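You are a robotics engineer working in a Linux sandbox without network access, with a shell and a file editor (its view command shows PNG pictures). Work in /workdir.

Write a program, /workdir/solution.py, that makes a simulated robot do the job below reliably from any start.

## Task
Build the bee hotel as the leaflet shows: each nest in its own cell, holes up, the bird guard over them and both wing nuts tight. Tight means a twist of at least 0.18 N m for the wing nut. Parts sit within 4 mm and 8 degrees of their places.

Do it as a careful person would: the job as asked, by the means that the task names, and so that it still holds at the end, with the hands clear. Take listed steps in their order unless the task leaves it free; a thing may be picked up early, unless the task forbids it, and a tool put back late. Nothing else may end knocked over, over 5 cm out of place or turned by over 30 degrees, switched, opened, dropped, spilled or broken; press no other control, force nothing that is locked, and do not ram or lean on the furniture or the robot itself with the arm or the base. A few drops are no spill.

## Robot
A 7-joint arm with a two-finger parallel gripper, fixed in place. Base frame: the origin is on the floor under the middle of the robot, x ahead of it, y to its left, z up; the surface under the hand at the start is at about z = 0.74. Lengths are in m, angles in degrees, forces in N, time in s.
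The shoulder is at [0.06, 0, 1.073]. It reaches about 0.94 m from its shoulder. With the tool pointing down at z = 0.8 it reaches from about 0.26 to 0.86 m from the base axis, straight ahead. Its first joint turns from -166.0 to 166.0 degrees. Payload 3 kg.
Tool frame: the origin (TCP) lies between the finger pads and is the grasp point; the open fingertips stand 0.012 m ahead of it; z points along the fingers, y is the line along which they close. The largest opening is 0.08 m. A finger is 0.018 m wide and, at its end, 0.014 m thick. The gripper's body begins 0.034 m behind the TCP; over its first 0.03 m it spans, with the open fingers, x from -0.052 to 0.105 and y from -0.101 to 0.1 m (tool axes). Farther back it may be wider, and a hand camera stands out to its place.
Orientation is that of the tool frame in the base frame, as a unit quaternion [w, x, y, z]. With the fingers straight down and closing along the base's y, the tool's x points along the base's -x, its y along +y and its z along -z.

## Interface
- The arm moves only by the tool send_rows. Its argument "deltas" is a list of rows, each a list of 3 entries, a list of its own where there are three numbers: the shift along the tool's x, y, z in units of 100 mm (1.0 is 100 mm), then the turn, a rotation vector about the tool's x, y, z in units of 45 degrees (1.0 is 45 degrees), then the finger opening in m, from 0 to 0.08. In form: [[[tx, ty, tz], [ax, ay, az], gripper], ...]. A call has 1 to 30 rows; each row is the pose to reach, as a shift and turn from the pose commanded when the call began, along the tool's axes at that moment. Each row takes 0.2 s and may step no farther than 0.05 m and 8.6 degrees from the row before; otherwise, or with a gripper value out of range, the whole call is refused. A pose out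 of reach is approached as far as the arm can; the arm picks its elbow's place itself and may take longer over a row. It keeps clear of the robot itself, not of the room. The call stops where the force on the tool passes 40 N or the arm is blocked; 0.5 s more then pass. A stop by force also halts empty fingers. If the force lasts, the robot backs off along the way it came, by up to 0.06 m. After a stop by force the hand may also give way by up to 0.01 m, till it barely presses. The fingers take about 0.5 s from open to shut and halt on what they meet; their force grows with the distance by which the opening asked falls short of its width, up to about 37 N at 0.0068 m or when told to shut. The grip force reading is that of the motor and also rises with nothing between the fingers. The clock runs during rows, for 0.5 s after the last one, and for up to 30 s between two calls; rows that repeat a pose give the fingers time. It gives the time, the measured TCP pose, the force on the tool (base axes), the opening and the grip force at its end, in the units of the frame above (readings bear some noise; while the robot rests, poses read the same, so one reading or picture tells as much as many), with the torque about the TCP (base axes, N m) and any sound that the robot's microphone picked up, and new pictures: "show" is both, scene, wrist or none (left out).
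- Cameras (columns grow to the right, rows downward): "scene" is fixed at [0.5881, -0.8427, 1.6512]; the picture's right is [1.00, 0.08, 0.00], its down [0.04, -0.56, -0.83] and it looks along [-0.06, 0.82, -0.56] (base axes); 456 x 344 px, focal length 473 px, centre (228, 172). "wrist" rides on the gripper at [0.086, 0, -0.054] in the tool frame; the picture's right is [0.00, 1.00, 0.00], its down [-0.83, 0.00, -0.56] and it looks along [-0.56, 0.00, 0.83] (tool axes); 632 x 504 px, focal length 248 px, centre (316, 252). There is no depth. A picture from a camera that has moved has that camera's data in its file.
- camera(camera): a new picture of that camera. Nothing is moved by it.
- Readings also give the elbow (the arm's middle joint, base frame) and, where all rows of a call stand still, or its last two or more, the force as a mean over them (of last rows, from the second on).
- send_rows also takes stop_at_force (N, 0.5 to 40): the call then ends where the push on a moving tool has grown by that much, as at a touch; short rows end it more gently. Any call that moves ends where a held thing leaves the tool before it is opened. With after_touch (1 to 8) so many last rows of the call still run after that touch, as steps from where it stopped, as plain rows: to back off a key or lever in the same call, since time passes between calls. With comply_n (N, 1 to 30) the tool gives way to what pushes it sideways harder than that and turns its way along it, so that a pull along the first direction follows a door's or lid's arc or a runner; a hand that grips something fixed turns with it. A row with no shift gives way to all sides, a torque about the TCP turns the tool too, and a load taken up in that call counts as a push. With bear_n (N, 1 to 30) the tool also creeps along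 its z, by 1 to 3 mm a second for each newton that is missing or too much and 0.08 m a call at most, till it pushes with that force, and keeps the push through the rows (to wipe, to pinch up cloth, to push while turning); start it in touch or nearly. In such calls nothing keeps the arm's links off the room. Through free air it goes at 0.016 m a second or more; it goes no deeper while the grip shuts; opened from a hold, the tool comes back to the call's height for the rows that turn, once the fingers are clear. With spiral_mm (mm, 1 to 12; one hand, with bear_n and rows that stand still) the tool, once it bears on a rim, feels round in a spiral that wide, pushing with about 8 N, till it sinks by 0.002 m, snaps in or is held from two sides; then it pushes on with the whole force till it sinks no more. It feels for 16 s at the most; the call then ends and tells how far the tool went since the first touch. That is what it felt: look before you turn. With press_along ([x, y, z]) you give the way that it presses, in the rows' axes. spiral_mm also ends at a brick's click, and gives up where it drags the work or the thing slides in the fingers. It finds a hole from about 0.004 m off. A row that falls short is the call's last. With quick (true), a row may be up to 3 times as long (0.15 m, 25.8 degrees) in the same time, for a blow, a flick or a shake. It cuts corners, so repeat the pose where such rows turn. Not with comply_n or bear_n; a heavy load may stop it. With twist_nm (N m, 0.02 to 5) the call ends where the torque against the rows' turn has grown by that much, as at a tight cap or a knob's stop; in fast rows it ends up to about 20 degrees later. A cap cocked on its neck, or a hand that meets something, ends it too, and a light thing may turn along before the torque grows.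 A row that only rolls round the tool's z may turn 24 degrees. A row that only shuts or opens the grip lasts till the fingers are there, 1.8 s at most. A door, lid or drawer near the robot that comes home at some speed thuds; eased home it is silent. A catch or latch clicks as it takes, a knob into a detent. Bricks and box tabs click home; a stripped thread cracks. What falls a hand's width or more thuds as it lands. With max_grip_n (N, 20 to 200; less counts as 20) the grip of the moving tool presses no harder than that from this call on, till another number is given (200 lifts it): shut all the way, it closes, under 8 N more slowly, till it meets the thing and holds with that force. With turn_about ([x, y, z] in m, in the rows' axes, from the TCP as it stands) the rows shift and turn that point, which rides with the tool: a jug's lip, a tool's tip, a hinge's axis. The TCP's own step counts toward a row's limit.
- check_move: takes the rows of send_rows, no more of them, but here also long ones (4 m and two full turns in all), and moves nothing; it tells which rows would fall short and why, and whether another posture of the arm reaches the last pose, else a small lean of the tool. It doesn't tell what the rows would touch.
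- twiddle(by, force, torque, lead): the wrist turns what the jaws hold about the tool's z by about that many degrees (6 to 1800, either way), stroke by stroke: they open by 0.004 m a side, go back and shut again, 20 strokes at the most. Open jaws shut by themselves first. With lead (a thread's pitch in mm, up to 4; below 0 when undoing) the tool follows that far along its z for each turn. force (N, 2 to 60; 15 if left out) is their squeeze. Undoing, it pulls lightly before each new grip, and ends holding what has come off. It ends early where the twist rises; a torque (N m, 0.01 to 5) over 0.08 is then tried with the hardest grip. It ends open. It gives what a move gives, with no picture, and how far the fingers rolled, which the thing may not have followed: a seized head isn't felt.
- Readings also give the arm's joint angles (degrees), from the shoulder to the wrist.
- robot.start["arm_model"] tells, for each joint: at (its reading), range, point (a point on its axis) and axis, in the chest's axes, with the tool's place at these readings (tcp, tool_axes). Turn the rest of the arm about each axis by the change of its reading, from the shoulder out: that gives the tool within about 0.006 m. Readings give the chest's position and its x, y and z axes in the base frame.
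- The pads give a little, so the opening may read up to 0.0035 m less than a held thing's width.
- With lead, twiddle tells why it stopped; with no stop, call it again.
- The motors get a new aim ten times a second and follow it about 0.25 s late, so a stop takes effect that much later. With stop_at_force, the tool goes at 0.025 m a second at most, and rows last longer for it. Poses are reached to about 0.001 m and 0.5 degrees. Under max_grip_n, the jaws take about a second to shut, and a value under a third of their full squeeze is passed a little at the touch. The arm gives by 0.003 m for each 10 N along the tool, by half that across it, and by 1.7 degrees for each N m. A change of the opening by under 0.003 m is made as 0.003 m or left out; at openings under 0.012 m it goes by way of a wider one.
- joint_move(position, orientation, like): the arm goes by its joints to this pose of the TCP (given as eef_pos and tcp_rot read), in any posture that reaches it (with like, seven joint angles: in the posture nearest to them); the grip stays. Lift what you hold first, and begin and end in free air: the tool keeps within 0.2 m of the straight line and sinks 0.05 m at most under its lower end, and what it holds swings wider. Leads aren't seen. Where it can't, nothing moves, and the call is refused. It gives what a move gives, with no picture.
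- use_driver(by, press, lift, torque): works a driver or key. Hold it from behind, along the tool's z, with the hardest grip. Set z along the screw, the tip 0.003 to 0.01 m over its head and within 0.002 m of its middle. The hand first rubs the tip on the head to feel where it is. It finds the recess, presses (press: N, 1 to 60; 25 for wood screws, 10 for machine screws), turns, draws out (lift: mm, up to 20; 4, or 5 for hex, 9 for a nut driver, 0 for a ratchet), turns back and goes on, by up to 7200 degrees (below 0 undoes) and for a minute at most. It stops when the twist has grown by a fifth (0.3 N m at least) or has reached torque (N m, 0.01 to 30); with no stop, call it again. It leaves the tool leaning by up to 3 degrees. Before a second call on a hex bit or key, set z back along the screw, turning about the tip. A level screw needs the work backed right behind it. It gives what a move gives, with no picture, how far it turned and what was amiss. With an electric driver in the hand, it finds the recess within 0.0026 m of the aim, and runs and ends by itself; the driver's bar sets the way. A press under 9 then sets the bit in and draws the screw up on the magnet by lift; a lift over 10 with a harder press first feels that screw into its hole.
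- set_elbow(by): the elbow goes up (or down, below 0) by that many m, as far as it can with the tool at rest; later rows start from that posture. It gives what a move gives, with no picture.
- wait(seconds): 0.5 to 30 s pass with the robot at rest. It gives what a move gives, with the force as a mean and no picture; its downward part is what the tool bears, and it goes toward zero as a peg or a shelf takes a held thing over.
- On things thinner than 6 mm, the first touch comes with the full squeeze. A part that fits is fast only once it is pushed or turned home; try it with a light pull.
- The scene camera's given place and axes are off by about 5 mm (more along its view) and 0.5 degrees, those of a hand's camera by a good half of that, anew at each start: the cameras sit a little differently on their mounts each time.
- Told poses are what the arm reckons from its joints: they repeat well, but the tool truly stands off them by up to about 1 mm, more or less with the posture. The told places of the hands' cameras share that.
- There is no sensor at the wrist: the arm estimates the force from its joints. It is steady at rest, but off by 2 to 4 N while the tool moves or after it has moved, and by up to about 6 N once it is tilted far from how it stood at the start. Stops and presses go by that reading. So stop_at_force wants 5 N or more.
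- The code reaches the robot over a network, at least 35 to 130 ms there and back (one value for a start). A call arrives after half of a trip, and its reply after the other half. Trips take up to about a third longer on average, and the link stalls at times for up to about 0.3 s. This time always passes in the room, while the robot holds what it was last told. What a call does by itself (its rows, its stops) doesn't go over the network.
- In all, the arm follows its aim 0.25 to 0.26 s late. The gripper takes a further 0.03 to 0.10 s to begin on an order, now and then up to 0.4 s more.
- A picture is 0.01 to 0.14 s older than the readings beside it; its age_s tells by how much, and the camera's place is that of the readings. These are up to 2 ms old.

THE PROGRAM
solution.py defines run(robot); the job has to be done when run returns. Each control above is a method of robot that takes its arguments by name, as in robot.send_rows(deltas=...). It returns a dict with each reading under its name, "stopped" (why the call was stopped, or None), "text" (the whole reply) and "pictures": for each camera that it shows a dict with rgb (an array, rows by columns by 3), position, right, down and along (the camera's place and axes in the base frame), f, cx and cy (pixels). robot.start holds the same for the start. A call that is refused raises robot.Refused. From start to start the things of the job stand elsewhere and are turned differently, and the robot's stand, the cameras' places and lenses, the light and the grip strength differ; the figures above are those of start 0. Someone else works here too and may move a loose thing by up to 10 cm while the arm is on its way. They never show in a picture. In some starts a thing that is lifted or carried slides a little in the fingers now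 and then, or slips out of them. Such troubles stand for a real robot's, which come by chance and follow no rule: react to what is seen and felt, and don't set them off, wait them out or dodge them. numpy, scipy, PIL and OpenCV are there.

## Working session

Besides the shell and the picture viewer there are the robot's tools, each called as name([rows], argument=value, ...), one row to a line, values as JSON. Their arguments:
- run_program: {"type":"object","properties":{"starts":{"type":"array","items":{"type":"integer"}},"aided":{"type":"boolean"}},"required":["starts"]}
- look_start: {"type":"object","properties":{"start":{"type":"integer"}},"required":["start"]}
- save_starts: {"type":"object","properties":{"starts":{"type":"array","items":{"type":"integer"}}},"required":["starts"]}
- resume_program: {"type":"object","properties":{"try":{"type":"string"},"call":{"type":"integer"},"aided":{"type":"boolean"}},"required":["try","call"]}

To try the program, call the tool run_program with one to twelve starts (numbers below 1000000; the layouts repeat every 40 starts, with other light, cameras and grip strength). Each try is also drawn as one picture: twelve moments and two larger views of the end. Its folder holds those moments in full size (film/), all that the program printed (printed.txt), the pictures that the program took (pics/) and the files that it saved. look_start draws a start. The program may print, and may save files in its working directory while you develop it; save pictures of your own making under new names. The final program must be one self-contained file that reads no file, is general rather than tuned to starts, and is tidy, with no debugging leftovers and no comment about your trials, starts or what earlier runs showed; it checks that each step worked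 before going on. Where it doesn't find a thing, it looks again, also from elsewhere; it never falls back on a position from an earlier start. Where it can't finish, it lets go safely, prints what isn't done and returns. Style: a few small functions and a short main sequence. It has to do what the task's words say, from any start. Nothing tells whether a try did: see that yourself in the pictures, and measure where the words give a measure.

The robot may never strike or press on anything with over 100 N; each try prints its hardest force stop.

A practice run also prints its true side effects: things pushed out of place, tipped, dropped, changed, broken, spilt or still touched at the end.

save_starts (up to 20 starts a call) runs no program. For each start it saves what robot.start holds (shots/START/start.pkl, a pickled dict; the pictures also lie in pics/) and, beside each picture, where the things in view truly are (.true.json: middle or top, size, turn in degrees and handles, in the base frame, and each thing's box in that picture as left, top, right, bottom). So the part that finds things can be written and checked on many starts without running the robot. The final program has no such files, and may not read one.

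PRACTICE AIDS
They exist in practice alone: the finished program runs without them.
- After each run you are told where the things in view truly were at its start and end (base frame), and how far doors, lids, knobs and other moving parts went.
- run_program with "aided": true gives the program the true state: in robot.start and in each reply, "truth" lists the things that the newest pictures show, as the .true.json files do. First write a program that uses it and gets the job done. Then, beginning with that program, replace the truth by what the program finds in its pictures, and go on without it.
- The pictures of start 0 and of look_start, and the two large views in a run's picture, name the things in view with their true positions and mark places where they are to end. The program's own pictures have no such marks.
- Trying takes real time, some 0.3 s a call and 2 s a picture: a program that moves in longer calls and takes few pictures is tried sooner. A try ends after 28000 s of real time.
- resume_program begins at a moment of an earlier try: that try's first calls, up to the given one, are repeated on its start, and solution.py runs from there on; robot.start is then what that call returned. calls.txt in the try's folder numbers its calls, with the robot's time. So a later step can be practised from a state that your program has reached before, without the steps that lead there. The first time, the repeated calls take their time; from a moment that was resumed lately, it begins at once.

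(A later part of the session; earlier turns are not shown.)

```bash
cd /workdir && cat src/c_shapes.py src/d_vision.py
```

```text
# ---------------------------------------------------------------- shapes

def circle(x, y, radius, count=16):
    return np.array([[x, y] + radius * heading(a)[:2] for a in np.arange(count) * 360 / count])


def rectangle(x0, x1, y0, y1):
    return np.array([(x0, y0), (x1, y0), (x1, y1), (x0, y1)], float)


def beads(a, b, step, least=2):
    count = max(least, int(norm(np.subtract(b, a)) / step))
    return np.add(a, np.outer((np.arange(count) + 0.5) / count, np.subtract(b, a)))


class Shape:
    """A thing in its own frame: convex bodies, the edges that show, and points on its skin."""

    def __init__(self, step=5.0):
        self.step, self.firsts, self.corners, self.rods, self.bores = step, [], [], [], []
        self.planes, self.edges, self.skin = np.zeros((0, 4)), np.zeros((0, 6)), np.zeros((0, 3))

    def stroke(self, a, b):
        points = beads(a, b, self.step)
        return np.c_[points, np.tile(unit(np.subtract(b, a)), (len(points), 1))]

    def line(self, *corners):
        self.edges = np.vstack([self.edges, *(self.stroke(a, b) for a, b in zip(corners, corners[1:]))])

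    def loop(self, outline, z):
        self.line(*[(x, y, z) for x, y in [*outline, outline[0]]])

    def ring(self, x, y, z, radius):
        out = circle(0, 0, 1, max(8, int(6.3 * radius / self.step)))
        rim = np.c_[[x, y] + radius * out, np.full(len(out), z), -out[:, 1], out[:, 0], np.zeros(len(out))]
        self.edges = np.vstack([self.edges, rim])

    def bore(self, x, y, z, radius):
        self.bores.append((x, y, z, radius))
        self.ring(x, y, z, radius)

    def prism(self, outline, low, high, lined=False):
        outline = np.array(outline, float)
        sides = np.roll(outline, -1, 0) - outline
        normals = unit(sides[:, ::-1] * [1, -1])
        normals *= np.sign(normals[0] @ (outline[0] - outline.mean(0)))
        walls = np.c_[normals, np.zeros(len(sides)), -(normals * outline).sum(1)]
        self.firsts.append(len(self.planes))
        self.corners.append(np.array([(x, y, z) for x, y in outline for z in (low, high)]))
        self.planes = np.vstack([self.planes, walls, (0, 0, 1, -high), (0, 0, -1, low)])
        rim = np.vstack([outline, *(beads(a, a + side, 5, 0) for a, side in zip(outline, sides))])
        layers = [np.c_[rim, np.full(len(rim), z)] for z in np.linspace(high, low, 2 + int((high - low) / 12))]
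        grid = np.mgrid[rim[:, 0].min():rim[:, 0].max():8, rim[:, 1].min():rim[:, 1].max():8].reshape(2, -1).T
        lid = grid[(grid @ normals.T + walls[:, 3]).max(1) < -2]
        self.skin = np.vstack([self.skin, *layers, np.c_[lid, np.full(len(lid), high)]])
        if lined:
            self.loop(outline, low)
            self.loop(outline, high)
            for x, y in outline if high - low > 10 else []:
                self.line((x, y, low), (x, y, high))
        return self

    def box(self, x0, x1, y0, y1, low, high, lined=False):
        return self.prism(rectangle(x0, x1, y0, y1), low, high, lined)

    def rod(self, x, y, radius, low, high):
        self.rods.append((x, y, radius, low, high))
        return self.prism(circle(x, y, radius), low, high)

    def turned(self, pose):
        self.planes, self.skin = self.planes @ inverse(pose), apply(pose, self.skin)
        self.edges = np.hstack([apply(pose, self.edges[:, :3]), apply(pose, self.edges[:, 3:])])
        self.corners = [apply(pose, corners) for corners in self.corners]
        return self

    @cached_property
    def middle(self):
        return (self.skin.min(0) + self.skin.max(0)) / 2

    def gaps(self, points):
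        """How far each point lies outside the shape; below 0 it lies inside."""
        heights = self.planes[:, :3] @ points.T + self.planes[:, 3:]
        return np.min([body.max(0) for body in np.split(heights, self.firsts[1:])], 0)

    def hides(self, points, eye, margin):
        """Which points are out of the eye's sight behind the shape, swollen by the margin."""
        heights = self.planes[:, :3] @ points.T + self.planes[:, 3:] - margin
        slopes = self.planes[:, :3] @ (eye - points).T + 1e-9
        enter = np.maximum.reduceat(np.where(slopes < 0, -heights / slopes, 0), self.firsts)
        leave = np.minimum.reduceat(np.where(slopes > 0, -heights / slopes, 1), self.firsts)
        return (np.maximum(enter, 0) < np.minimum(leave, 1)).any(0)

    def contour(self, eye):
        """Points and directions of the edges that face the eye."""
        edges = [self.edges]
        for x, y, radius, low, high in self.rods:
            sight = eye[:2] - (x, y)
            for side in (-1, 1) if norm(sight) > radius else ():
                graze = bearing(sight) + side * np.degrees(np.arccos(radius / norm(sight)))
                foot = (x, y, 0) + radius * heading(graze)
                edges.append(self.stroke(foot + low * UP, foot + high * UP))
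        edges = np.vstack(edges)
        return edges[~self.hides(edges[:, :3], eye, -0.15)]


def fingers_shape(opening):
    fingers = Shape().box(-21, 21, -102, 102, -60, -34)
    for side in (-1, 1):
        fingers.box(-9, 9, side * opening / 2, side * (opening / 2 + 14), -10, 12)
        fingers.box(-10.5, 10.5, side * (opening / 2 + 6), side * (opening / 2 + 27), -34, -10)
    return fingers


@lru_cache(None)
def hand_shape(opening):
    hand = fingers_shape(opening).box(-32, 32, -102, 102, -110, -60).box(-50, 50, -50, 50, -270, -105)
    return hand.box(-53, 0, -17, 17, -82, -43).box(0, 75, -7, 7, -100, -62).box(70, 108, -13, 13, -85, -46)


def case_shape():
    case = Shape().box(-96, 96, -67, 59, 0, 12)
    case.line((-96, 57, 82), (-96, -67, 82), (96, -67, 82), (96, 57, 82))
    case.line((-96, 45, 0), (-96, -67, 0), (96, -67, 0), (96, 45, 0))
    case.line((-84, 67, 82), (84, 67, 82))
    for s in (-1, 1):
        case.box(s * 89, s * 96, -67, 59, 0, 82).box(-89, 89, s * 60, s * 67, 0, 82).rod(0, s * 61, 2.8, 82, 147)
        case.ring(0, s * 61, 149, 2.1)
        case.line((s * 96, -67, 0), (s * 96, -67, 82))
        case.prism([(0, 137.8), (s * 110, 60.9), (s * 110, 49.3), (0, 125.8)], 0, 94)
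        case.line((0, 137.8, 94), (s * 110, 60.9, 94), (s * 110, 49.3, 94), (0, 125.8, 94))
        case.line((0, 137.8, 0), (s * 110, 60.9, 0), (s * 110, 60.9, 94))
        case.box(-25.7, 25.7, s * 55, s * 60, 12, 82).line((-24, s * 55, 82), (24, s * 55, 82))
        for t in (-1, 1):
            case.box(s * 84, s * 89, t * 3.3, t * 60, 12, 82).box(s * 32.3, s * 84, t * 55, t * 60, 12, 82)
            case.line((s * 84, t * 5, 82), (s * 84, t * 55, 82), (s * 34, t * 55, 82))
    return case


def divider_shape(length, slots, low, high):
    divider = Shape(4).box(-length / 2, length / 2, -3, 3, *((0, low) if low else (high, 70)))
    ends = [-length / 2, *(slot + side * 3.4 for slot in slots for side in (-1, 1)), length / 2]
    for x0, x1 in zip(ends[::2], ends[1::2]):
        divider.box(x0, x1, -3, 3, low, high)
        divider.loop(rectangle(x0, x1, -3, 3), 70 if low else 0)
    divider.loop(rectangle(ends[0], ends[-1], -3, 3), 0 if low else 70)
    for x, y in product(ends, (-3, 3)):
        divider.line(*[(x, y, z) for z in ((0, 70) if abs(x) == length / 2 else (low, high))])
    return divider


def block_shape(rows, pitch, radius):
    block = Shape(3).box(-25, 25, -25, 25, 0, 90, lined=True)
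    for x, y in product((np.arange(rows) - (rows - 1) / 2) * pitch, repeat=2):
        block.bore(x, y, 90, radius)
    return block


def round_shape(radius, height, rings, bores=(), step=3):
    shape = Shape(step).rod(0, 0, radius, 0, height)
    for z, r in rings:
        shape.ring(0, 0, z, r)
    for x, y, r in bores:
        shape.bore(x, y, height, r)
    return shape


def guard_shape():
    guard = Shape(4).box(-9, 9, -61, 61, 0, 15.7)
    for s in (-1, 1):
        guard.box(s * 88, s * 96, -67, 67, 0, 4.5).box(-96, 96, s * 59, s * 67, 0, 4.5).rod(0, s * 61, 11, 4.5, 15.7)
        guard.ring(0, s * 61, 15.7, 11)
        guard.bore(0, s * 61, 15.7, 3.3)
        guard.line((s * 9, -54, 15.7), (s * 9, 54, 15.7))
        for x, y in ((96, 67), (88, 59)):
            guard.line((s * 12, -y, 4.5), (s * x, -y, 4.5), (s * x, y, 4.5), (s * 12, y, 4.5))
    return guard.box(-88, 88, -59, 59, 2, 3.5)


def nut_shape():
    nut = round_shape(8.5, 12.3, [(0, 8.5), (12.3, 8.5)], [(0, 0, 3)], step=2)
    for s in (-1, 1):
        nut.box(s * 6, s * 16, -2, 2, 11, 15).box(s * 12, s * 18.5, -2, 2, 12, 22)
        nut.loop(rectangle(s * 12, s * 18.5, -2, 2), 22)
    return nut


def board_shape():
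    board = Shape(6).box(-100, 160, -146, 23, 0, 15, lined=True)
    for x, y, half in ((0, 0, 83), (-28, -62, 54), (-28, -120, 54)):
        for side in (-1, 1):
            board.box(x - half, x + half, y + side * 3.3, y + side * 10, 15, 27.5)
            board.line((x - half, y + side * 10, 27.5), (x + half, y + side * 10, 27.5))
    return board.box(68, 72, -64, -60, 15, 27).box(68, 72, -122, -118, 15, 27)


def leaflet_shape():
    leaflet = Shape(12).box(-214, 214, 0, 306, -4, 0)
    leaflet.loop(rectangle(-214, 214, 0, 306), 0)
    return leaflet.turned(turn(x=60)).box(-214, 214, 7, 50, 0, 10).box(-190, 190, 80, 190, 20, 120)


# ---------------------------------------------------------------- seeing

def sample(image, pixels):
    """The image's values at a grid of (column, row) places."""
    return cv2.remap(image, np.asarray(pixels, np.float32), None, cv2.INTER_LINEAR)


class View:
    """A wrist picture with its edge slopes and its colours relative to the table's."""

    def __init__(self, picture, arm):
        self.arm, self.hand, self.fingers = arm, arm.pose, fingers_shape(arm.gap)
        self.focal, self.centre = picture["f"], np.array([picture["cx"], picture["cy"]]) - 0.5
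        self.image = cv2.GaussianBlur(np.asarray(picture["rgb"], np.float32), None, 0.6)
        self.slopes = [cv2.Scharr(self.image, -1, *order) / 32 for order in ((1, 0), (0, 1))]

    @property
    def camera(self):
        return self.hand @ self.arm.mount

    def pixels(self, seen):
        return seen[..., :2] / np.maximum(seen[..., 2:], 1) * self.focal + self.centre

    @cached_property
    def tint(self):
        """Log brightness, redness and blueness of each pixel, all 0 on the bare table."""
        red, green, blue = np.moveaxis(self.image, 2, 0)
        teal = (np.minimum(green, blue) > 1.12 * red) & (green > 0.9 * blue) & (green > 50)
        table = np.median(self.image[teal], 0) if teal.mean() > 0.02 else np.array([90, 135, 130])
        return np.float32(np.log((self.image + 8) / (table + 8)) @ [[1 / 3, 1, 0], [1 / 3, -1, -1], [1 / 3, 0, 1]])

    @cached_property
    def steepness(self):
        """A weight for each pixel ahead of the fingers that is 1 where it looks straight down."""
        rows, columns = np.indices(self.image.shape[:2])
        rays = unit(np.dstack([columns - self.centre[0], rows - self.centre[1], np.full(rows.shape, self.focal)]))
        return np.float32(np.maximum(-rays @ self.camera[2, :3], 0) ** 8 * (rows < 318))

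    def sight_of(self, point):
        return sample(self.steepness, [[self.pixels(apply(inverse(self.camera), point))]])[0, 0]

    @cached_property
    def ridges(self):
        """For eight directions, how much each pixel looks like an edge across that direction."""
        across, down = self.slopes
        xx, xy, yy = (np.einsum("ijk,ijk->ij", a, b) for a, b in ((across, across), (across, down), (down, down)))
        strength, angle = np.sqrt(xx + yy), np.arctan2(2 * xy, xx - yy)
        strength /= strength + 12
        ridges = [strength * np.maximum(np.cos(angle - k * np.pi / 4), 0) ** 2 for k in range(8)]
        return np.stack([cv2.GaussianBlur(cv2.dilate(ridge, np.ones((2, 2))), None, 0.8) for ridge in ridges])

    def trace(self, shape, pose, pivot, others):
        """A shape's visible edge points: their pixels, their normals, and how fast the pixels move
        with a nudge of the shape about the pivot and with a nudge of the camera."""
        eye, to_camera = spot(self.camera), inverse(self.camera)
        edges = shape.contour(apply(inverse(pose), eye))
        points, tangents = apply(pose, edges[:, :3]), edges[:, 3:] @ (to_camera @ pose)[:3, :3].T
        pixels = self.pixels(apply(to_camera, points))
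        keep = (pixels > 4).all(1) & (pixels < (627, 460)).all(1)
        for blocker, place, margin in [(self.fingers, self.hand, 1.0), *((t.shape, t.pose, -0.5) for t in others)]:
            keep[keep] = ~blocker.hides(apply(inverse(place), points[keep]), apply(inverse(place), eye), margin)
        seen, arms = apply(to_camera, points[keep]), apply(inverse(pivot), points[keep])
        lens = np.zeros((len(seen), 2, 3))
        lens[:, [0, 1], [0, 1]], lens[:, :, 2] = 1, -seen[:, :2] / seen[:, 2:]
        lens *= self.focal / seen[:, 2, None, None]
        normals = unit(np.einsum("nij,nj->ni", lens, tangents[keep]))[:, ::-1] * [1, -1]
        shifts = lens @ (to_camera @ pivot)[:3, :3]
        turns, swings = np.radians(np.cross(arms[:, None], shifts)), np.radians(np.cross(seen[:, None], lens))
        return pixels[keep], normals, np.dstack([shifts, turns, -lens, -swings])

    def offsets(self, pixels, normals, reach):
        """How far along each normal the nearest strong edge lies, and how strong it is."""
        steps = np.arange(-reach - 0.5, reach + 0.6, 0.5)
        across, down = (sample(slope, pixels[:, None] + steps[:, None] * normals[:, None]) for slope in self.slopes)
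        slopes = norm(across * normals[:, 0, None, None] + down * normals[:, 1, None, None])
        before, here, after = slopes[:, :-2], slopes[:, 1:-1], slopes[:, 2:]
        peaks = here * (here >= before) * (here > after)
        best = np.arange(len(pixels)), (peaks * np.exp(-(steps[1:-1] / reach) ** 2)).argmax(1)
        bend = np.minimum(before[best] - 2 * here[best] + after[best], -1e-6)
        return steps[1:-1][best[1]] + np.clip(0.25 * (before[best] - after[best]) / bend, -0.5, 0.5), peaks[best]


def coarse_step(traces, slack):
    """The nudge within the slack that lays the most edge points on edges of their direction."""
    dice, best = np.random.default_rng(0), np.zeros(6)
    for spread in (1.0, 0.4, 0.15):
        tries = np.vstack([best, best + dice.uniform(-spread, spread, (int(300 + 1500 * spread), 6)) * slack])
        scores = []
        for view, pixels, normals, rates in traces:
            some = dice.permutation(len(pixels))[:400 // len(traces)]
            places = np.rint(pixels[some, :, None] + rates[some, :, :6] @ tries.T).astype(int)
            way = np.rint(np.arctan2(normals[some, 1], normals[some, 0]) * 8 / np.pi).astype(int) % 8
            scores.append(view.ridges[way[:, None], places[:, 1].clip(0, 503), places[:, 0].clip(0, 631)])
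        best = tries[np.argmax(np.vstack(scores).mean(0) - 0.01 * ((tries / slack) ** 2).sum(1))]
    return best


def fine_step(traces, reach, slack, moved):
    """The robust least-squares nudge onto the nearest edges, and the share of points that it lays on one."""
    rows = np.vstack([np.einsum("ni,nij->nj", normals, rates) for _, _, normals, rates in traces]) * slack
    misses, strengths = np.hstack([view.offsets(pixels, normals, reach) for view, pixels, normals, _ in traces])
    step = np.zeros(12)
    for _ in range(6):
        weights = np.clip(strengths / 12 - 0.15, 0, 1) / (1 + ((misses - rows @ step) / (0.3 * reach)) ** 2)
        step = np.linalg.solve(rows.T * weights @ rows + np.eye(12), rows.T @ (weights * misses) - moved / slack)
    return step * slack, ((abs(misses - rows @ step) < 0.8) & (strengths > 4)).mean()


def fit(shape, pose, views, slack, others=(), pivot=None):
    """Lays a shape's edges on those in the views. The slack bounds its nudge about the pivot, and that
    of the camera's mount if it has twelve numbers. Gives the pose and the share of edges that were met."""
    pivot = shift(*apply(pose, shape.middle)) if pivot is None else pivot
    reaches = (2.5, 1.5, 1.5) if len(slack) == 6 else (5, 4, 3, 2, 1.5, 1.5)
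    slack, moved, share = np.r_[slack, np.zeros(12 - len(slack))] + 1e-6, np.zeros(12), 0.0
    start = inverse(pivot) @ pose
    for reach in (None, *reaches):
        traces = [(view, *view.trace(shape, pose, pivot, others)) for view in views]
        traces = [trace for trace in traces if len(trace[1]) > 11]
        if not traces:
            return pose, 0.0
        if reach:
            step, share = fine_step(traces, reach, slack, moved)
        else:
            step = np.r_[coarse_step(traces, slack[:6]), np.zeros(6)]
        moved += step
        pose = pivot @ nudge(moved[:6]) @ start
        views[0].arm.mount = views[0].arm.mount @ nudge(step[6:])
    return pose, share
```

```bash
cd /workdir && cat src/e_parts.py src/f_search.py src/g_plan.py
```

```text
# ---------------------------------------------------------------- the parts

@dataclass
class Rest:
    """A way to lie: the pose on a support, the height and tint of the face seen from above, the turn
    after which that face looks the same, the heights of likely supports, and turns that it can't tell."""
    attitude: np.ndarray
    face: float
    tint: tuple
    period: float
    levels: tuple = (0,)
    unseen_turns: tuple = (0,)


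@dataclass(eq=False)
class Kind:
    """A sort of thing: its width between the fingers, where to grasp it, and its poses that count as one."""
    name: str
    shape: Shape
    rests: list
    width: float = 0.0
    grasps: tuple = ()
    twins: tuple = ()


@dataclass(eq=False)
class Thing:
    """A thing that was seen; its seat is its pose in the case once it is built in."""
    kind: Kind
    pose: np.ndarray
    seat: np.ndarray = None

    @property
    def shape(self):
        return self.kind.shape

    @property
    def skin(self):
        return apply(self.pose, self.shape.skin)

    @property
    def middle(self):
        return apply(self.pose, self.shape.middle)


def upright(*details):
    return Rest(np.eye(4), *details)


def lying(radius, face, tint, levels=(0,)):
    return Rest(shift(z=radius) @ turn(x=90), face, tint, 180, levels)


def spins(step):
    return [turn(z=yaw) for yaw in range(0, 360, step)]


def grasps(places, yaw=0, pitches=(0,), rolls=(0,)):
    return [shift(*place) @ pointing(yaw, pitch, roll) for place, pitch, roll in product(places, pitches, rolls)]


def nest(name, shape, rests, step):
    return Kind(name, shape, rests, 50, grasps([(0, 0, 85)], pitches=range(-45, 46, 15)), spins(step))


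def block(name, rows, pitch, radius, tint):
    return nest(name, block_shape(rows, pitch, radius), [upright(90, tint, 90), lying(25, 50, tint)], 90)


def divider(name, shape, tint, offset):
    rests = [upright(70, tint, 180, (15,)), lying(3, 6, tint, (0, 15))]
    return Kind(name, shape, rests, 6, grasps([(-offset, 0, 63), (offset, 0, 63)], pitches=(0, -15, 15)), spins(180))


STEEL = (0.43, 0.29, 0.02)
CASE = Kind("case", case_shape(), [upright(94, (-0.23, 0.97, -0.17), 360)])
LEAFLET = Kind("leaflet", leaflet_shape(), [upright(10, (0.5, 0.3, 0.0), 180, (0,), (0, 180))])
BOARD = Kind("divider board", board_shape(), [upright(15, (-0.5, 0.58, -0.25), 180, (0,), (0, 180))])
LONG = divider("long divider", divider_shape(176, (-29, 29), 35, 70), (0.46, 0.34, -0.16), 43)
SHORT = divider("short divider", divider_shape(118.5, (0,), 0, 35), (0.38, 0.43, -0.27), 16)
SPACER = Kind("spacer", round_shape(6.5, 38, [(0, 6.5), (38, 6.5)], [(0, 0, 3.6)], step=2),
              [upright(38, STEEL, 1, (0, 4, 15)), lying(6.5, 8, STEEL, (0, 4, 15))], 13,
              grasps([(0, 0, 34)], pitches=(0, -15, 15, -30, 30)) + grasps([(0, 0, 29)], pitches=(-90, -75, -60, -45, 45, 60, 75, 90)),
              spins(15) + [shift(z=38) @ turn(x=180) @ spin for spin in spins(15)])
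GREY = block("grey nest block", 2, 32, 3.8, (0.29, 0.31, -0.03))
PALE = block("pale nest block", 3, 16.5, 3.5, (0.34, 0.44, -0.29))
BROWN = block("brown nest block", 4, 12, 2.3, (-0.13, 0.56, -0.27))
RED = block("red nest block", 5, 9, 2.3, (-0.14, 0.94, -0.31))
LOG = nest("nest log", round_shape(25, 90, [(0, 25), (90, 23.3)], [(x, y, 2.6) for x, y in [(0, 0), *circle(0, 0, 13.5, 6)]]),
           [upright(90, (0.46, 0.36, -0.16), 60)], 15)
REED = nest("reed bundle", round_shape(25, 75, [(0, 25), (75, 25), (90, 23.6)]).rod(0, 0, 23.6, 75, 90),
            [upright(90, (-0.05, 0.44, -0.42), 1)], 15)
GUARD = Kind("bird guard", guard_shape(), [upright(5.7, (-0.19, 0.59, -0.27), 180)], 18,
             grasps([(0, y, 18) for y in (0, -25, 25)], 90, (0, -15, 15), (0, -8, 8)), spins(180))
NUT = Kind("wing nut", nut_shape(), [upright(12.3, (0.25, 0.38, -0.5), 1, (21,), range(0, 180, 30))], 17,
           grasps([(0, 0, 14)]), spins(180))


# ---------------------------------------------------------------- finding

def likeness(view, rest, known):
    """Per pixel: how like the face's tint it is, and its weight, which is nil on taller known things."""
    weight = view.steepness.copy()
    for thing in known:
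        for corners in (apply(thing.pose, corners) for corners in thing.shape.corners):
            if corners[:, 2].max() > TABLE + rest.levels[-1] + rest.face + 3:
                hull = cv2.convexHull(np.int32(view.pixels(apply(inverse(view.camera), corners)).clip(-9999, 9999)))
                cv2.fillConvexPoly(weight, hull, 0)
                cv2.polylines(weight, [hull], True, 0, 5)
    unlike = (((view.tint - np.float32(rest.tint)) / np.float32([0.28, 0.14, 0.13])) ** 2).sum(2)
    return np.dstack([np.exp(-unlike / 2) * weight, weight])


def ground_map(views, layers, height, centre, cells, grain):
    """The weighted mean of the views' layers on a level plane."""
    x, y = centre[:2] - grain * cells
    plane = np.array([[grain, 0, x], [0, grain, y], [0, 0, height], [0, 0, 1]])
    total = 0
    for view, layer in zip(views, layers):
        lens = np.array([[view.focal, 0, view.centre[0]], [0, view.focal, view.centre[1]], [0, 0, 1]])
        total += cv2.warpPerspective(layer, lens @ inverse(view.camera)[:3] @ plane, (2 * cells + 1,) * 2,
                                     flags=cv2.WARP_INVERSE_MAP | cv2.INTER_LINEAR)
    return total[..., 0] / (total[..., 1] + 1e-3)


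def stencil(shape, rest, centre, cells, grain):
    """Weights that compare a thing's face with its holes and its surroundings."""
    plane = np.mgrid[-cells:cells + 1, -cells:cells + 1][::-1].reshape(2, -1).T * grain + centre[:2]
    points = apply(inverse(rest.attitude), np.c_[plane, np.full(len(plane), rest.face - 1.5)])
    gaps, holes = shape.gaps(points), np.zeros(len(points), bool)
    for x, y, z, radius in shape.bores:
        holes |= (norm(points[:, :2] - (x, y)) < radius - 0.4) & (z == rest.face)
    parts = [(gaps < 0) & ~holes, (gaps > 0.5) & (gaps < 3 * grain), holes]
    face, *rims = [part / part.sum() for part in parts if part.any()]
    return np.float32(face - np.mean(rims, 0)).reshape(2 * cells + 1, -1)


def sightings(shape, rest, views, known, centre, radius):
    """Likely poses of a shape that lies in the given way, with the contrast of its face at each."""
    skin = apply(rest.attitude, shape.skin)
    face = skin[abs(skin[:, 2] - rest.face) < 7] * [1, 1, 0]
    centred = (face.min(0) + face.max(0)) / 2
    size = norm(face - centred).max()
    grain = max(1.5, size / 55)
    half, cells = int(size / grain) + 4, int((radius + size) / grain)
    weights, layers = stencil(shape, rest, centred, half, grain), [likeness(view, rest, known) for view in views]
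    for level in rest.levels:
        ground = ground_map(views, layers, TABLE + level + rest.face, centre, cells, grain)
        best, best_yaw = np.zeros_like(ground), np.zeros_like(ground)
        for yaw in np.arange(0, rest.period, max(4, 250 / size)):
            turned = cv2.warpAffine(weights, cv2.getRotationMatrix2D((half, half), -yaw, 1), weights.shape)
            contrast = cv2.filter2D(ground, -1, turned)
            best_yaw[contrast > best] = yaw
            best = np.maximum(best, contrast)
        for _ in range(6):
            _, contrast, _, (column, row) = cv2.minMaxLoc(best)
            cv2.circle(best, (column, row), int(np.clip(size, 15, 30) / grain), 0, -1)
            x, y = centre[:2] + grain * (np.array([column, row]) - cells)
            if contrast > 0.12:
                for yaw in best_yaw[row, column] + np.array(rest.unseen_turns):
                    yield standing(x, y, TABLE + level, yaw) @ shift(*-centred) @ rest.attitude, contrast


def overlaps(shape, pose, known):
    core = apply(pose, np.vstack([(corners + corners.mean(0)) / 2 for corners in shape.corners]))
    return any((thing.shape.gaps(apply(inverse(thing.pose), core)) < 0).mean() > 0.15 for thing in known)


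def table_outline(views, centre):
    bare = Rest(np.eye(4), 0, (0, 0, 0), 1)
    ground = ground_map(views, [likeness(view, bare, []) for view in views], TABLE, centre, 200, 4)
    outlines, _ = cv2.findContours(np.uint8(ground > 0.4), cv2.RETR_EXTERNAL, cv2.CHAIN_APPROX_SIMPLE)
    return np.float32(centre[:2] + 4 * (cv2.convexHull(max(outlines, key=cv2.contourArea))[:, 0] - 200))


def inside(outline, point):
    return cv2.pointPolygonTest(outline, (float(point[0]), float(point[1])), True)


def find(kind, views, known, table, centre, radius):
    """The most convincing thing of a kind, besides the known ones, that the views show near a place."""
    best, found = 0.1, None
    for rest in kind.rests:
        for pose, contrast in sightings(kind.shape, rest, views, known, centre, radius):
            if inside(table, spot(pose)) < -40:
                continue
            nearest = sorted(views, key=lambda view: -view.sight_of(spot(pose)))[:3]
            across = 12 if kind is LEAFLET else 6
            slack = (across, across, len(rest.levels) - 1, 0, 0, 15 if kind is NUT else 4)
            pose, share = fit(kind.shape, pose, nearest, slack, known)
            LOGF.append((kind.name, rest is kind.rests[0], pose, contrast, share, overlaps(kind.shape, pose, known)))
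            if share > 0.55 and contrast * share**2 > best and not overlaps(kind.shape, pose, known):
                best, found = contrast * share**2, Thing(kind, pose)
        if best > 0.25:
            break
    return found

LOGF = []

# ---------------------------------------------------------------- planning

class Obstacles:
    """The skin points of some things, and the room that they and the table leave."""

    def __init__(self, things):
        self.points = np.vstack([np.zeros((1, 3)), *(thing.skin for thing in things)])

    def room(self, shape, pose):
        local, corners = apply(inverse(pose), self.points), np.vstack(shape.corners)
        near = ((local > corners.min(0) - 30) & (local < corners.max(0) + 30)).all(1)
        return min(shape.gaps(local[near]).min(initial=30), lowest(shape, pose) - TABLE)

    def room_for_arm(self, hand, opening):
        links = posture(hand)[1]
        axis = np.vstack([beads(a, b, 50) for a, b in zip(links, links[1:])])
        arm = min(cdist(axis, self.points[::7]).min(), axis[:, 2].min() - TABLE) - 65
        return min(arm, self.room(hand_shape(round(opening)), hand))


def lowest(shape, pose):
    return apply(pose, np.vstack(shape.corners))[:, 2].min()


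def raised(pose, by):
    return shift(z=by) @ pose


def lean(hand):
    return np.degrees(np.arccos(np.clip(-hand[2, 2], -1, 1)))


def awkwardness(hand):
    return lean(hand) + abs(polar(hand)[5] - 45) / 15 + max(strain(hand) + 15, 0) / 2


def picks(thing, others):
    """The grasps, in the thing's frame, that the hand can reach without touching anything; best first."""
    kind, obstacles, options = thing.kind, Obstacles(others), []
    for twin, grasp in product(kind.twins, kind.grasps):
        hand = thing.pose @ twin @ grasp
        if lean(hand) < 47 and abs(hand[2, 1]) < 0.15 and max(strain(hand), strain(raised(hand, 60))) < 0:
            hand = raised(hand, max(0, lowest(thing.shape, thing.pose) + 1.5 - lowest(hand_shape(0), hand)))
            room = obstacles.room_for_arm(hand, kind.width + 12)
            if room > 1.2:
                options.append((awkwardness(hand) + 5 * max(9 - room, 0), twin, inverse(thing.pose) @ hand))
    return sorted(options, key=lambda option: option[0])


def setting(kind, grasp, goal, obstacles):
    """How to bring a thing in this grasp to its goal: the cost, the thing's pose, and the height
    above that pose at which the fingers have to let go. None if there is no way."""
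    best = None
    for pose in (goal @ twin for twin in kind.twins if twin[2, 2] > 0):
        hand = pose @ grasp
        cost = awkwardness(hand) - lean(hand) / 2
        if max(strain(hand), strain(raised(hand, 150))) < 0:
            for rise in range(1, 36 if kind is SPACER else 22, 2):
                if best and cost + 2 * rise > best[0]:
                    break
                if obstacles.room_for_arm(raised(hand, rise), kind.width + 7) > 2:
                    best = cost + 2 * rise, pose, rise
    return best


def plan(thing, goal, others):
    """The best twin and grasp to take a thing to its goal with, or None."""
    obstacles, best, tried = Obstacles(others), None, {}
    for cost, twin, grasp in picks(thing, others):
        if best and cost > best[0]:
            break
        grasp = inverse(twin) @ grasp
        key = tuple(np.round(grasp, 1).flat)
        if key not in tried:
            tried[key] = setting(thing.kind, grasp, goal, obstacles)
        if tried[key] and (not best or cost + tried[key][0] < best[0]):
            best = cost + tried[key][0], twin, grasp
    return best and best[1:]


def free_place(thing, others, table):
    """A pose on the bare table within easy reach, well away from everything."""
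    points, best = Obstacles(others).points[::5, :2], None
    for radius, azimuth in product(range(400, 680, 30), range(-120, 121, 4)):
        place = SHOULDER[:2] + radius * heading(azimuth)[:2]
        room = min(norm(points - place).min(), 2 * inside(table, place), 150)
        worth = room - 0.05 * norm(place - thing.middle[:2])
        if not best or worth > best[0]:
            best = worth, standing(*place, TABLE, azimuth)
    return best[1]


def viewpoint(target, distance, spin, things):
    """A hand pose near the given spin from which the camera has a clear look at a point."""
    obstacles, ray = Obstacles(things), unit(CAMERA[:3, :3] @ (0, -0.25, 1))
    options = product(range(-90, 181, 30), (10, -10, -25), (distance, distance + 70, distance + 140))
    for yaw, pitch, far in sorted(options, key=lambda o: abs(o[0] - spin) - 3 * o[1] + o[2]):
        axes = pointing(bearing(target - SHOULDER) + yaw, pitch)
        hand = shift(*(target - apply(axes, spot(CAMERA) + far * ray))) @ axes
        eye = spot(hand @ CAMERA)
        hidden = any(t.shape.hides(apply(inverse(t.pose), [target]), apply(inverse(t.pose), eye), -1)[0]
                     for t in things if t.skin[:, 2].max() > target[2] + 10 and t.kind is not CASE)
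        if not hidden and strain(hand) < 0 and obstacles.room_for_arm(hand, OPEN) > 20:
            return hand
    raise Trouble("there is no place to look from")


def detours(start, goal, cruise):
    """Ever wider ways from one pose to another: straight, over the top, and round near the shoulder."""
    if apart(start, goal) < 150:
        yield [goal]
    for height, radius in ((cruise, 999), (cruise + 60, 999), (cruise + 120, 999), (cruise + 60, 620), (1130, 520)):
        ends = [raised(pose, np.clip(height - pose[2, 3], 0, 999 if radius == 999 else 90)) for pose in (start, goal)]
        tops = [from_polar(min(r, radius), azimuth, max(z, height), *rest) for r, azimuth, z, *rest in map(polar, ends)]
        yield [ends[0], *tops, ends[1], goal]
```

```bash
cd /workdir && cat src/h_bench.py src/i_handle.py src/j_main.py dev/instr.py dev/off.py dev/tfind.py dev/sub.py dev/build.sh
```

```text
# ---------------------------------------------------------------- the bench

class Bench:
    """The arm, the things that it has seen, and the one that it holds."""

    def __init__(self, robot):
        self.arm, self.things, self.held, self.grasp = Arm(robot), [], None, None
        scene = camera_pose(robot.start["pictures"]["scene"])
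        self.middle = spot(scene) + scene[:3, 2] * (TABLE - scene[2, 3]) / scene[2, 2]
        self.table = self.case = None

    def besides(self, thing):
        return [other for other in self.things if other is not thing]

    def travel(self, goal):
        """Goes to a pose by the first way that keeps the hand and its load clear of everything."""
        arm, obstacles = self.arm, Obstacles(self.besides(self.held))
        loads = [(self.held.shape, inverse(self.grasp))] if self.held else []

        def room(hand):
            return min([obstacles.room_for_arm(hand, max(arm.gap, arm.aim)),
                        *(obstacles.room(shape, hand @ pose) for shape, pose in loads)])

        hang = max(hand[2, 3] - lowest(shape, hand @ pose) for hand in (arm.pose, goal)
                   for shape, pose in [(hand_shape(0), np.eye(4)), *loads])
        needed = min(14, room(arm.pose) - 1.5, room(goal) - 1.5)
        for corners in detours(arm.pose, goal, TABLE + 170 + hang):
            poses = [pose for a, b in zip([arm.pose, *corners], corners) for pose in route(a, b, 15)]
            if all(strain(pose) < 9 and room(pose) > needed for pose in poses):
                return arm.go(*corners)
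        raise Trouble("there is no clear way for the arm")

    def look(self):
        view = self.arm.look()
        if self.held:
            self.held.pose = self.arm.pose @ inverse(self.grasp)
        return view

    def look_at(self, point, distance, spin=45):
        self.travel(viewpoint(point, distance, spin, self.besides(self.held)))
        return self.look()

    def sweep(self, radius=570, spin=90):
        """Pictures along an arc high over the table."""
        azimuths, views = bearing(self.middle - SHOULDER) + np.linspace(-56, 52, 8), []
        for azimuth in azimuths if polar(self.arm.pose)[1] < azimuths[4] else azimuths[::-1]:
            axes, eye = pointing(azimuth + spin, 19), SHOULDER + radius * heading(azimuth) + 52 * UP
            self.travel(shift(*(eye - spot(axes @ CAMERA))) @ axes)
            views.append(self.look())
        return views

    def refit(self, thing, views, across=5):
        """Brings a thing's pose up to date; tells whether the views show it about where it was."""
        slack = (across, across, 1.5 * (thing.kind is SPACER), 0, 0, across * (2 if thing.kind is NUT else 0.8))
        pose, share = fit(thing.shape, thing.pose, views, slack, self.besides(thing))
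        if share > 0.55:
            self.place(thing, pose)
        return share > 0.55

    def place(self, thing, pose):
        thing.pose = pose
        for part in self.things:
            if part.seat is not None:
                part.pose = self.case.pose @ part.seat

    def discover(self, kinds, views):
        """Adds what the views show of the kinds; gives the kinds that they don't show."""
        missing = []
        for kind in kinds:
            thing = find(kind, views, self.things, self.table, self.middle, 650)
            (self.things if thing else missing).append(thing or kind)
        return missing

    def locate(self, thing, spin=45):
        """Takes a close look at a thing, and searches for it if it has gone from there."""
        top = np.r_[thing.middle[:2], min(thing.skin[:, 2].max(), TABLE + 90)]
        views = [] if thing.kind is None else [self.look_at(top, 240 if thing.kind in (CASE, GUARD, LONG) else 190, spin)]
        if self.refit(thing, views):
            return views
        for more in (lambda: [self.look_at(top, 330, spin + by) for by in (0, 120 if spin < 45 else -120)], self.sweep):
            views = more()
            found = find(thing.kind, views, self.besides(thing), self.table, top, 220 if len(views) < 3 else 700)
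            if found:
                self.place(thing, found.pose)
                raise Trouble(f"the {thing.kind.name} has been moved")
        raise Trouble(f"the {thing.kind.name} is nowhere to be seen")


def survey(bench, kinds):
    """Finds the case and the leaflet, measures the camera's mount on the case, and finds all else."""
    views = bench.sweep()
    bench.table = table_outline(views, bench.middle)
    if bench.discover([CASE, LEAFLET], views):
        raise Trouble("the case or the leaflet is nowhere to be seen")
    bench.case = case = bench.things[0]
    rounds = [bench.look_at(apply(case.pose, (0, 25, 82)), 270, spin) for spin in (150, 60, -30, -90)]
    case.pose, _ = fit(case.shape, case.pose, rounds, (8, 8, 0, 0, 0, 3, 3, 3, 4, 0.5, 0.5, 0.5))
    bench.refit(bench.things[1], views, 8)
    bench.table = table_outline(views, bench.middle)
    return bench.discover(kinds, views + rounds)


# ---------------------------------------------------------------- handling

def lift_clear(obstacles, shape, pose, room):
    """The least height to raise a shape by, so that it has the given room there and above."""
    return next((by + 3 for by in range(150, 0, -3) if obstacles.room(shape, raised(pose, by)) < room), 3)


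def pick(bench, thing, grasp, views):
    """Takes a thing in the given grasp and lifts it clear."""
    arm, width = bench.arm, thing.kind.width
    above = thing.skin[:, 2].max() + 22 - lowest(fingers_shape(0), thing.pose @ grasp)
    bench.travel(raised(thing.pose @ grasp, above))
    if not bench.refit(thing, [bench.look(), *views], 2):
        raise Trouble(f"the {thing.kind.name} is not under the hand")
    arm.aim, hand = width + 12, thing.pose @ grasp
    arm.go(raised(hand, above - 8))
    if not arm.feel(hand):
        raise Trouble(f"the fingers met something at the {thing.kind.name}")
    arm.grip(0)
    if abs(arm.gap + 1 - width) > 3.5:
        raise Trouble(f"the fingers missed the {thing.kind.name}")
    bench.held, bench.grasp = thing, grasp
    arm.go(raised(hand, 30 + min(50, lift_clear(Obstacles(bench.besides(thing)), thing.shape, thing.pose, 8))))


def check_grasp(bench, view, scale=1.0):
    """Measures how the held thing sits between the fingers."""
    held = bench.held
    slack = scale * np.array([4, 0.6, 4, 1.5, 5, 1.5])
    pose, share = fit(held.shape, held.pose, [view], slack, bench.besides(held), view.hand)
    if share < 0.5:
        raise Trouble(f"the {held.kind.name} does not sit in the fingers as it should")
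    held.pose, bench.grasp = pose, inverse(pose) @ view.hand


def line_up(bench, goal_of, on_case):
    """Brings the held thing just over its goal, by the camera; gives its pose at the goal and the release height."""
    held, aligned = bench.held, None
    for attempt in range(6):
        obstacles = Obstacles(bench.besides(held))
        way = setting(held.kind, bench.grasp, goal_of(), obstacles)
        if not way:
            raise Trouble(f"the {held.kind.name} can't be set down from this grasp")
        _, pose, rise = way
        above = lift_clear(obstacles, held.shape, pose, 5) + (25 if attempt == 0 else 0)
        hand = raised(pose @ bench.grasp, max(above, rise))
        if attempt > 1 and abs(six_of(inverse(bench.arm.pose) @ hand)[[0, 1, 3, 4, 5]]).max() < 0.8:
            bench.arm.go(hand)
            return pose, rise
        bench.travel(hand)
        view = bench.look()
        check_grasp(bench, view)
        if on_case and not bench.refit(bench.case, [view]):
            raise Trouble("the case is not under the hand")
    raise Trouble(f"the {held.kind.name} does not line up")


def put(bench, goal_of, on_case=True):
    """Lowers the held thing to its goal and lets go."""
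    arm, held = bench.arm, bench.held
    for _ in range(4):
        pose, rise = line_up(bench, goal_of, on_case)
        start, end = arm.pose, raised(pose @ bench.grasp, rise)
        if arm.feel(end) or arm.pose[2, 3] < end[2, 3] + 2:
            arm.grip(held.kind.width + 7)
            held.pose, bench.held = pose, None
            arm.go(raised(arm.pose, 75))
            return
        arm.go(start)
    raise Trouble(f"the {held.kind.name} does not go in")


def seated(bench, thing):
    """Whether a fresh picture shows the thing within 2.5 mm and 4 degrees of where it was put."""
    view = bench.look()
    pose, share = fit(thing.shape, thing.pose, [view], (1, 1, 8, 1, 1, 2), bench.besides(thing))
    error = six_of(inverse(thing.pose) @ pose)
    return share > 0.5 and norm(error[:3]) < 2.5 and norm(error[3:]) < 4


def install(bench, kind, seat):
    for _ in range(3):
        loose = [thing for thing in bench.things if thing.kind is kind and thing.seat is None]
        plans = [(thing, plan(thing, bench.case.pose @ seat, bench.besides(thing))) for thing in loose]
        thing, way = max(plans, key=lambda entry: entry[1] is not None)
        goal_of = (lambda: bench.case.pose @ seat)
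        if not way:
            place = free_place(thing, bench.besides(thing), bench.table)
            goal_of, way = (lambda: place), plan(thing, place, bench.besides(thing))
            direct = False
        else:
            direct = True
        twin, grasp = way
        bench.arm.aim = OPEN
        views = bench.locate(thing, polar(thing.pose @ twin @ grasp)[5])
        thing.pose = thing.pose @ twin
        pick(bench, thing, grasp, views)
        put(bench, goal_of, direct)
        print(kind.name, "seated", seated(bench, thing))
        if direct:
            thing.seat = inverse(bench.case.pose) @ thing.pose
            return


# ---------------------------------------------------------------- the job

STUDS = (-61, 61)
STEPS = [(LONG, shift(0, 0, 12)), (SHORT, standing(-29, 0, 12, 90)), (SHORT, standing(29, 0, 12, 90)),
         *((SPACER, shift(0, y, 82)) for y in STUDS),
         (LOG, shift(0, 93.5, 12)), (REED, shift(0, 29, 12)), (PALE, shift(-58, 29, 12)), (RED, shift(58, 29, 12)),
         (BROWN, shift(0, -29, 12)), (GREY, shift(-58, -29, 12)), (REED, shift(58, -29, 12)),
         (GUARD, shift(0, 0, 120))]


def run(robot):
    bench = Bench(robot)
    print(survey(bench, [LONG, SHORT, SHORT, BOARD, GUARD, LOG, PALE, RED, GREY, BROWN, REED, REED, NUT, NUT, SPACER, SPACER]))
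    for kind, seat in STEPS:
        install(bench, kind, seat)


# ---- development instrumentation
import pickle as _pk, traceback as _tb, time as _time
np.set_printoptions(precision=2,suppress=True,linewidth=200)
_L=open('log.txt','w'); _N=[0]; _B=[None]; _FITS=[]
def log(*a): print(f'[{_N[0]}]',*a,file=_L,flush=True)
class _Robot:
    def __init__(s,r): s.r=r; s.start=r.start; s.Refused=r.Refused
    def __getattr__(s,n):
        def f(**k):
            o=getattr(s.r,n)(**k); _N[0]+=1
            if n=='camera': s.last=o
            elif o.get('stopped') or 'out of reach' in o['text'] or 'sound' in o['text'] or n!='send_rows' or set(o)-_KEYS:
                log('  CALL',n,{a:b for a,b in k.items() if a!='deltas'},'|',' ; '.join(l for l in o['text'].split('\n') if not l.startswith(('chest','elbow','tcp_rot','joints allow')))[:700])
            return o
        return f
_KEYS={'stopped','text','time_s','eef_pos','tcp_rot','ft_force','wrist_torque','opening','grasp_force','joint angles','elbow','chest position','chest axes','pictures','mean force',"joints allow a turn about the tool's z of",'truth'}
_fit=fit; _infind=[0]
def _name(shape): return next((v.name for v in globals().values() if isinstance(v,Kind) and v.shape is shape),'?')
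def fit(shape,pose,views,slack,others=(),pivot=None):
    q,sh=_fit(shape,pose,views,slack,others,pivot)
    if not _infind[0]:
        pv=shift(*apply(pose,shape.middle)) if pivot is None else pivot
        log('   fit',_name(shape),'hand' if pivot is not None else '',f'{sh:.2f}',six_of(inverse(pv)@q@inverse(pose)@pv),[v.n for v in views])
        _FITS.append(dict(name=_name(shape),before=pose,after=q,share=sh,slack=slack,pivot=pivot,views=[(v.n,v.hand,v.gap) for v in views],mount=views[0].arm.mount,others=[(t.kind.name,t.pose) for t in others]))
    return q,sh
_find=find
def find(kind,*a):
    _infind[0]=1; LOGF.clear(); t=_find(kind,*a); _infind[0]=0
    rows=sorted([(round(c*s*s,2),round(c,2),round(float(s),2)) for _,_,_,c,s,o in LOGF if not o])[::-1][:3]
    log('  find',kind.name,t and (t.middle.round(0),round(t.pose[2,2],1)),[tuple(map(float,r)) for r in rows]); return t
_look=Arm.look
def _lk(s):
    was=s.pose; v=_look(s); v.n=_N[0]; v.gap=s.gap; e=six_of(inverse(was)@s.pose)
    if abs(e).max()>0.7: log('   pose off',e)
    return v
Arm.look=_lk
def _wrap(owner,name,show):
    f=getattr(owner,name) if owner else globals()[name]
    def g(*a,**k):
        t=_time.process_time()
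        try: r=f(*a,**k)
        except Trouble as e: log(' TROUBLE in',name,':',e); raise
        s=show(r,*a,**k)
        if s is not None: log(s,f'({_time.process_time()-t:.1f}s)' if _time.process_time()-t>2 else '')
        return r
    setattr(owner,name,g) if owner else globals().__setitem__(name,g)
_wrap(Arm,'feel',lambda r,s,goal,*a,**k:f'  feel {r} left {spot(s.pose)-spot(goal)} F {s.reply["ft_force"]} j {s.reply["joint angles"]}')
_wrap(Arm,'grip',lambda r,s,o:f'  grip {o} gap {s.gap:.1f} f {s.reply["grasp_force"]}')
_wrap(None,'plan',lambda r,t,*a:f' plan {t.kind.name} '+(f'{polar(t.pose@r[0]@r[1])} g {spot(r[1])}' if r else 'NONE'))
_wrap(None,'line_up',lambda r,b,*a,**k:f'  lined up rise {r[1]} {polar(b.arm.pose)} in case {six_of(inverse(b.case.pose)@r[0])}')
_wrap(None,'install',lambda r,b,k,*a:f'=== installed {k.name} t={b.arm.reply["time_s"]}')
_wrap(None,'survey',lambda r,b,*a:(_B.__setitem__(0,b),f'=== surveyed, mount {six_of(inverse(CAMERA)@b.arm.mount)} bias {spot(b.arm.bias)}')[1])
_run=run
def run(robot):
    try: _run(_Robot(robot))
    except Exception: s=_tb.format_exc(); log(s); print(s[-400:])
    _pk.dump(_FITS,open('fits.pkl','wb'))
"""Offline helpers: load run pictures as Views."""
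import sys,glob,json,os,pickle,time,re
sys.path.insert(0,'/workdir/dev')
for f in sorted(glob.glob('/workdir/src/*.py')): exec(compile(open(f).read(),f,'exec'))
from sheet import sheet
import truth as _t
class FakeArm:
    def __init__(s): s.mount=CAMERA; s.gap=80; s.bias=np.eye(4)
def picture(f):
    p=json.load(open(f[:-4]+'.json')); p['rgb']=cv2.imread(f)[...,::-1].copy(); return p
def mkview(p,arm,gap=80):
    arm.pose=arm.bias@camera_pose(p)@inverse(CAMERA); arm.gap=gap; v=View(p,arm); v.rgb=p['rgb']; return v
def run_dir(r): return glob.glob(f'/workdir/runs/{r}*')[0] if not os.path.isdir(r) else r
def run_views(r,which=slice(1,9),arm=None):
    arm=arm or FakeArm(); fs=sorted(glob.glob(run_dir(r)+'/pics/*_wrist.png'))[which]
    return arm,[mkview(picture(f),arm) for f in fs]
KEY={'bee hotel case':'case','long divider':'long','short divider':'short','spacer':'spacer','pale nest block':'pale','reed bundle':'reed','red nest block':'red','grey nest block':'grey','brown nest block':'brown','nest log':'log','bird guard':'guard','wing nut':'nut'}
def true_pose(t):
    c=1000*np.array(t['centre']); n=KEY.get(t['name']); P=standing(*c,t['yaw'])
    if n=='case': return P@shift(0,-35.4,-74.5)
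    if n=='spacer' and t['tilt']>45: return P@turn(x=90)@shift(z=-19)
    return P@shift(z=-{'long':35,'short':35,'spacer':19,'guard':8,'nut':11}.get(n,45))
def truths(start): return [(KEY[t['name']],true_pose(t)) for t in _t.things(start%40) if t['name'] in KEY]
def overlay(v,items,fx=2,box=None,others=()):
    pts=[v.trace(s,p,p,others)[0] for s,p in items]; allp=np.vstack(pts+[np.zeros((0,2))])
    if box is None: x0,y0,x1,y1=0,0,632,470
    elif len(box)==2:
        c=(allp.max(0)+allp.min(0))/2 if len(allp) else np.array([316,252]); x0,y0=np.clip(c-np.array(box)/2,0,np.array([632,504])-box).astype(int); x1,y1=x0+box[0],y0+box[1]
    else: x0,y0,x1,y1=box
    im=cv2.resize(v.rgb[y0:y1,x0:x1,::-1],None,fx=fx,fy=fx,interpolation=cv2.INTER_CUBIC)
    for p in (allp+0.5-[x0,y0])*fx-0.5: cv2.circle(im,(int(round(p[0])),int(round(p[1]))),1 if fx>1.5 else 0,(255,0,255),-1)
    return im
np.set_printoptions(precision=2,suppress=True,linewidth=160)
K=dict(case=CASE,long=LONG,short=SHORT,spacer=SPACER,pale=PALE,red=RED,grey=GREY,brown=BROWN,log=LOG,reed=REED,guard=GUARD,nut=NUT,board=BOARD,leaflet=LEAFLET)
import sys; sys.path.insert(0,'/workdir/dev')
from off import *
ORDER='case leaflet long short short board guard log pale red grey brown reed reed nut nut spacer spacer'.split()
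for r in sys.argv[1:]:
    st=int(run_dir(r).split('start')[1]); arm,V=run_views(r,slice(1,13)); T=truths(st); P=dict(T)['case']; T.append(('board',dict(T)['long']@shift(z=-15)))
    fit(CASE.shape,P,V,[10,10,0,0,0,4,3,3,4,.5,.5,.5]); V=V[:8]; mid=(spot(V[3].camera)+spot(V[4].camera))/2
    tab=table_outline(V,mid); known=[]; t=time.time(); out=[]
    for n in ORDER:
        k=K[n]; LOGF.clear(); th=find(k,V,known,tab,mid,650)
        err=lambda Q:min([norm(apply(Q,k.shape.middle)-apply(P,k.shape.middle)) for m,P in T if m==n] or [-1])
        rows=sorted([(c*(s or 0)**2,c,s or 0,err(Q),o) for _,up,Q,c,s,o in LOGF])[::-1]; rows=[x for x in rows if not x[4]]
        false=[x for x in rows if x[3]>6 or (x[3]<0 and x is not rows[0])]
        out.append(f"{n} "+(f"{rows[0][1]:.2f},{rows[0][2]:.2f}"+(f' ERR{err(th.pose):.0f} {spot(th.pose)}' if err(th.pose)>4 else '') if th else 'MISSING')+(f" ({false[0][1]:.2f},{false[0][2]:.2f})" if false else ''))
        if th: known.append(th)
        if n=='leaflet' and th: Q,s=fit(k.shape,th.pose,V,[3,3,3,1,1,1]); out[-1]+=f' {six_of(inverse(th.pose)@Q)} {s:.2f}'
    print(r,f'{time.time()-t:.0f}s',' | '.join(out))
    cv2.imwrite('view/a.png',sheet([overlay(v,[(t.shape,t.pose) for t in known],1) for v in V[1:7]],3))
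def sub(f,*pairs):
    import glob
    f=glob.glob('/workdir/src/'+f+'*')[0] if '/' not in f else f
    s=open(f).read()
    for a,b in zip(pairs[::2],pairs[1::2]):
        assert s.count(a)==1,(f,a,s.count(a)); s=s.replace(a,b)
    open(f,'w').write(s)
#!/bin/bash
# usage: dev/build.sh file...   (default: all of src)
cd /workdir
if [ $# -eq 0 ]; then cat src/*.py > solution.py; else cat "$@" > solution.py; fi
python -m py_compile solution.py && wc -l solution.py
```

```bash
cd /workdir && cat runs/009_start45/log.txt; ls runs/009_start45 runs/009_start45/pics; python dev/tfind.py 009_start45
```

```text
[6]    pose off [ 0.29 -0.95 -0.63 -0.25  0.04  0.25]
[8]    pose off [ 0.22  1.03 -0.44  0.26 -0.14 -0.13]
[14]    pose off [-0.03 -0.8  -0.61 -0.03  0.06  0.08]
[16]   find case None []
[16]   find leaflet None []
[16]  TROUBLE in survey : the case or the leaflet is nowhere to be seen
[16] Traceback (most recent call last):
  File "solution.py", line 1139, in run
    try: _run(_Robot(robot))
         ~~~~^^^^^^^^^^^^^^^
  File "solution.py", line 1080, in run
    print(survey(bench, [LONG, SHORT, SHORT, BOARD, GUARD, LOG, PALE, RED, GREY, BROWN, REED, REED, NUT, NUT, SPACER, SPACER]))
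          ~~~~~~^^^^^^^^^^^^^^^^^^^^^^^^^^^^^^^^^^^^^^^^^^^^^^^^^^^^^^^^^^^^^^^^^^^^^^^^^^^^^^^^^^^^^^^^^^^^^^^^^^^^^^^^^^^^^^
  File "solution.py", line 1125, in g
    try: r=f(*a,**k)
           ~^^^^^^^^
  File "solution.py", line 955, in survey
    raise Trouble("the case or the leaflet is nowhere to be seen")
<run_path>.Trouble: the case or the leaflet is nowhere to be seen

runs/009_start45:
calls.txt
film
film.png
fits.pkl
log.txt
pics
printed.txt
solution.py

runs/009_start45/pics:
000_scene.json
000_scene.png
000_wrist.json
000_wrist.png
002_wrist.json
002_wrist.png
005_wrist.json
005_wrist.png
007_wrist.json
007_wrist.png
009_wrist.json
009_wrist.png
012_wrist.json
012_wrist.png
014_wrist.json
014_wrist.png
016_wrist.json
016_wrist.png
019_wrist.json
019_wrist.png
009_start45 30s case MISSING | leaflet MISSING | long MISSING | short MISSING | short MISSING | board MISSING | guard MISSING | log MISSING | pale MISSING | red MISSING | grey MISSING | brown MISSING | reed MISSING | reed MISSING | nut MISSING (0.23,0.48) | nut MISSING (0.23,0.48) | spacer MISSING | spacer MISSING
```

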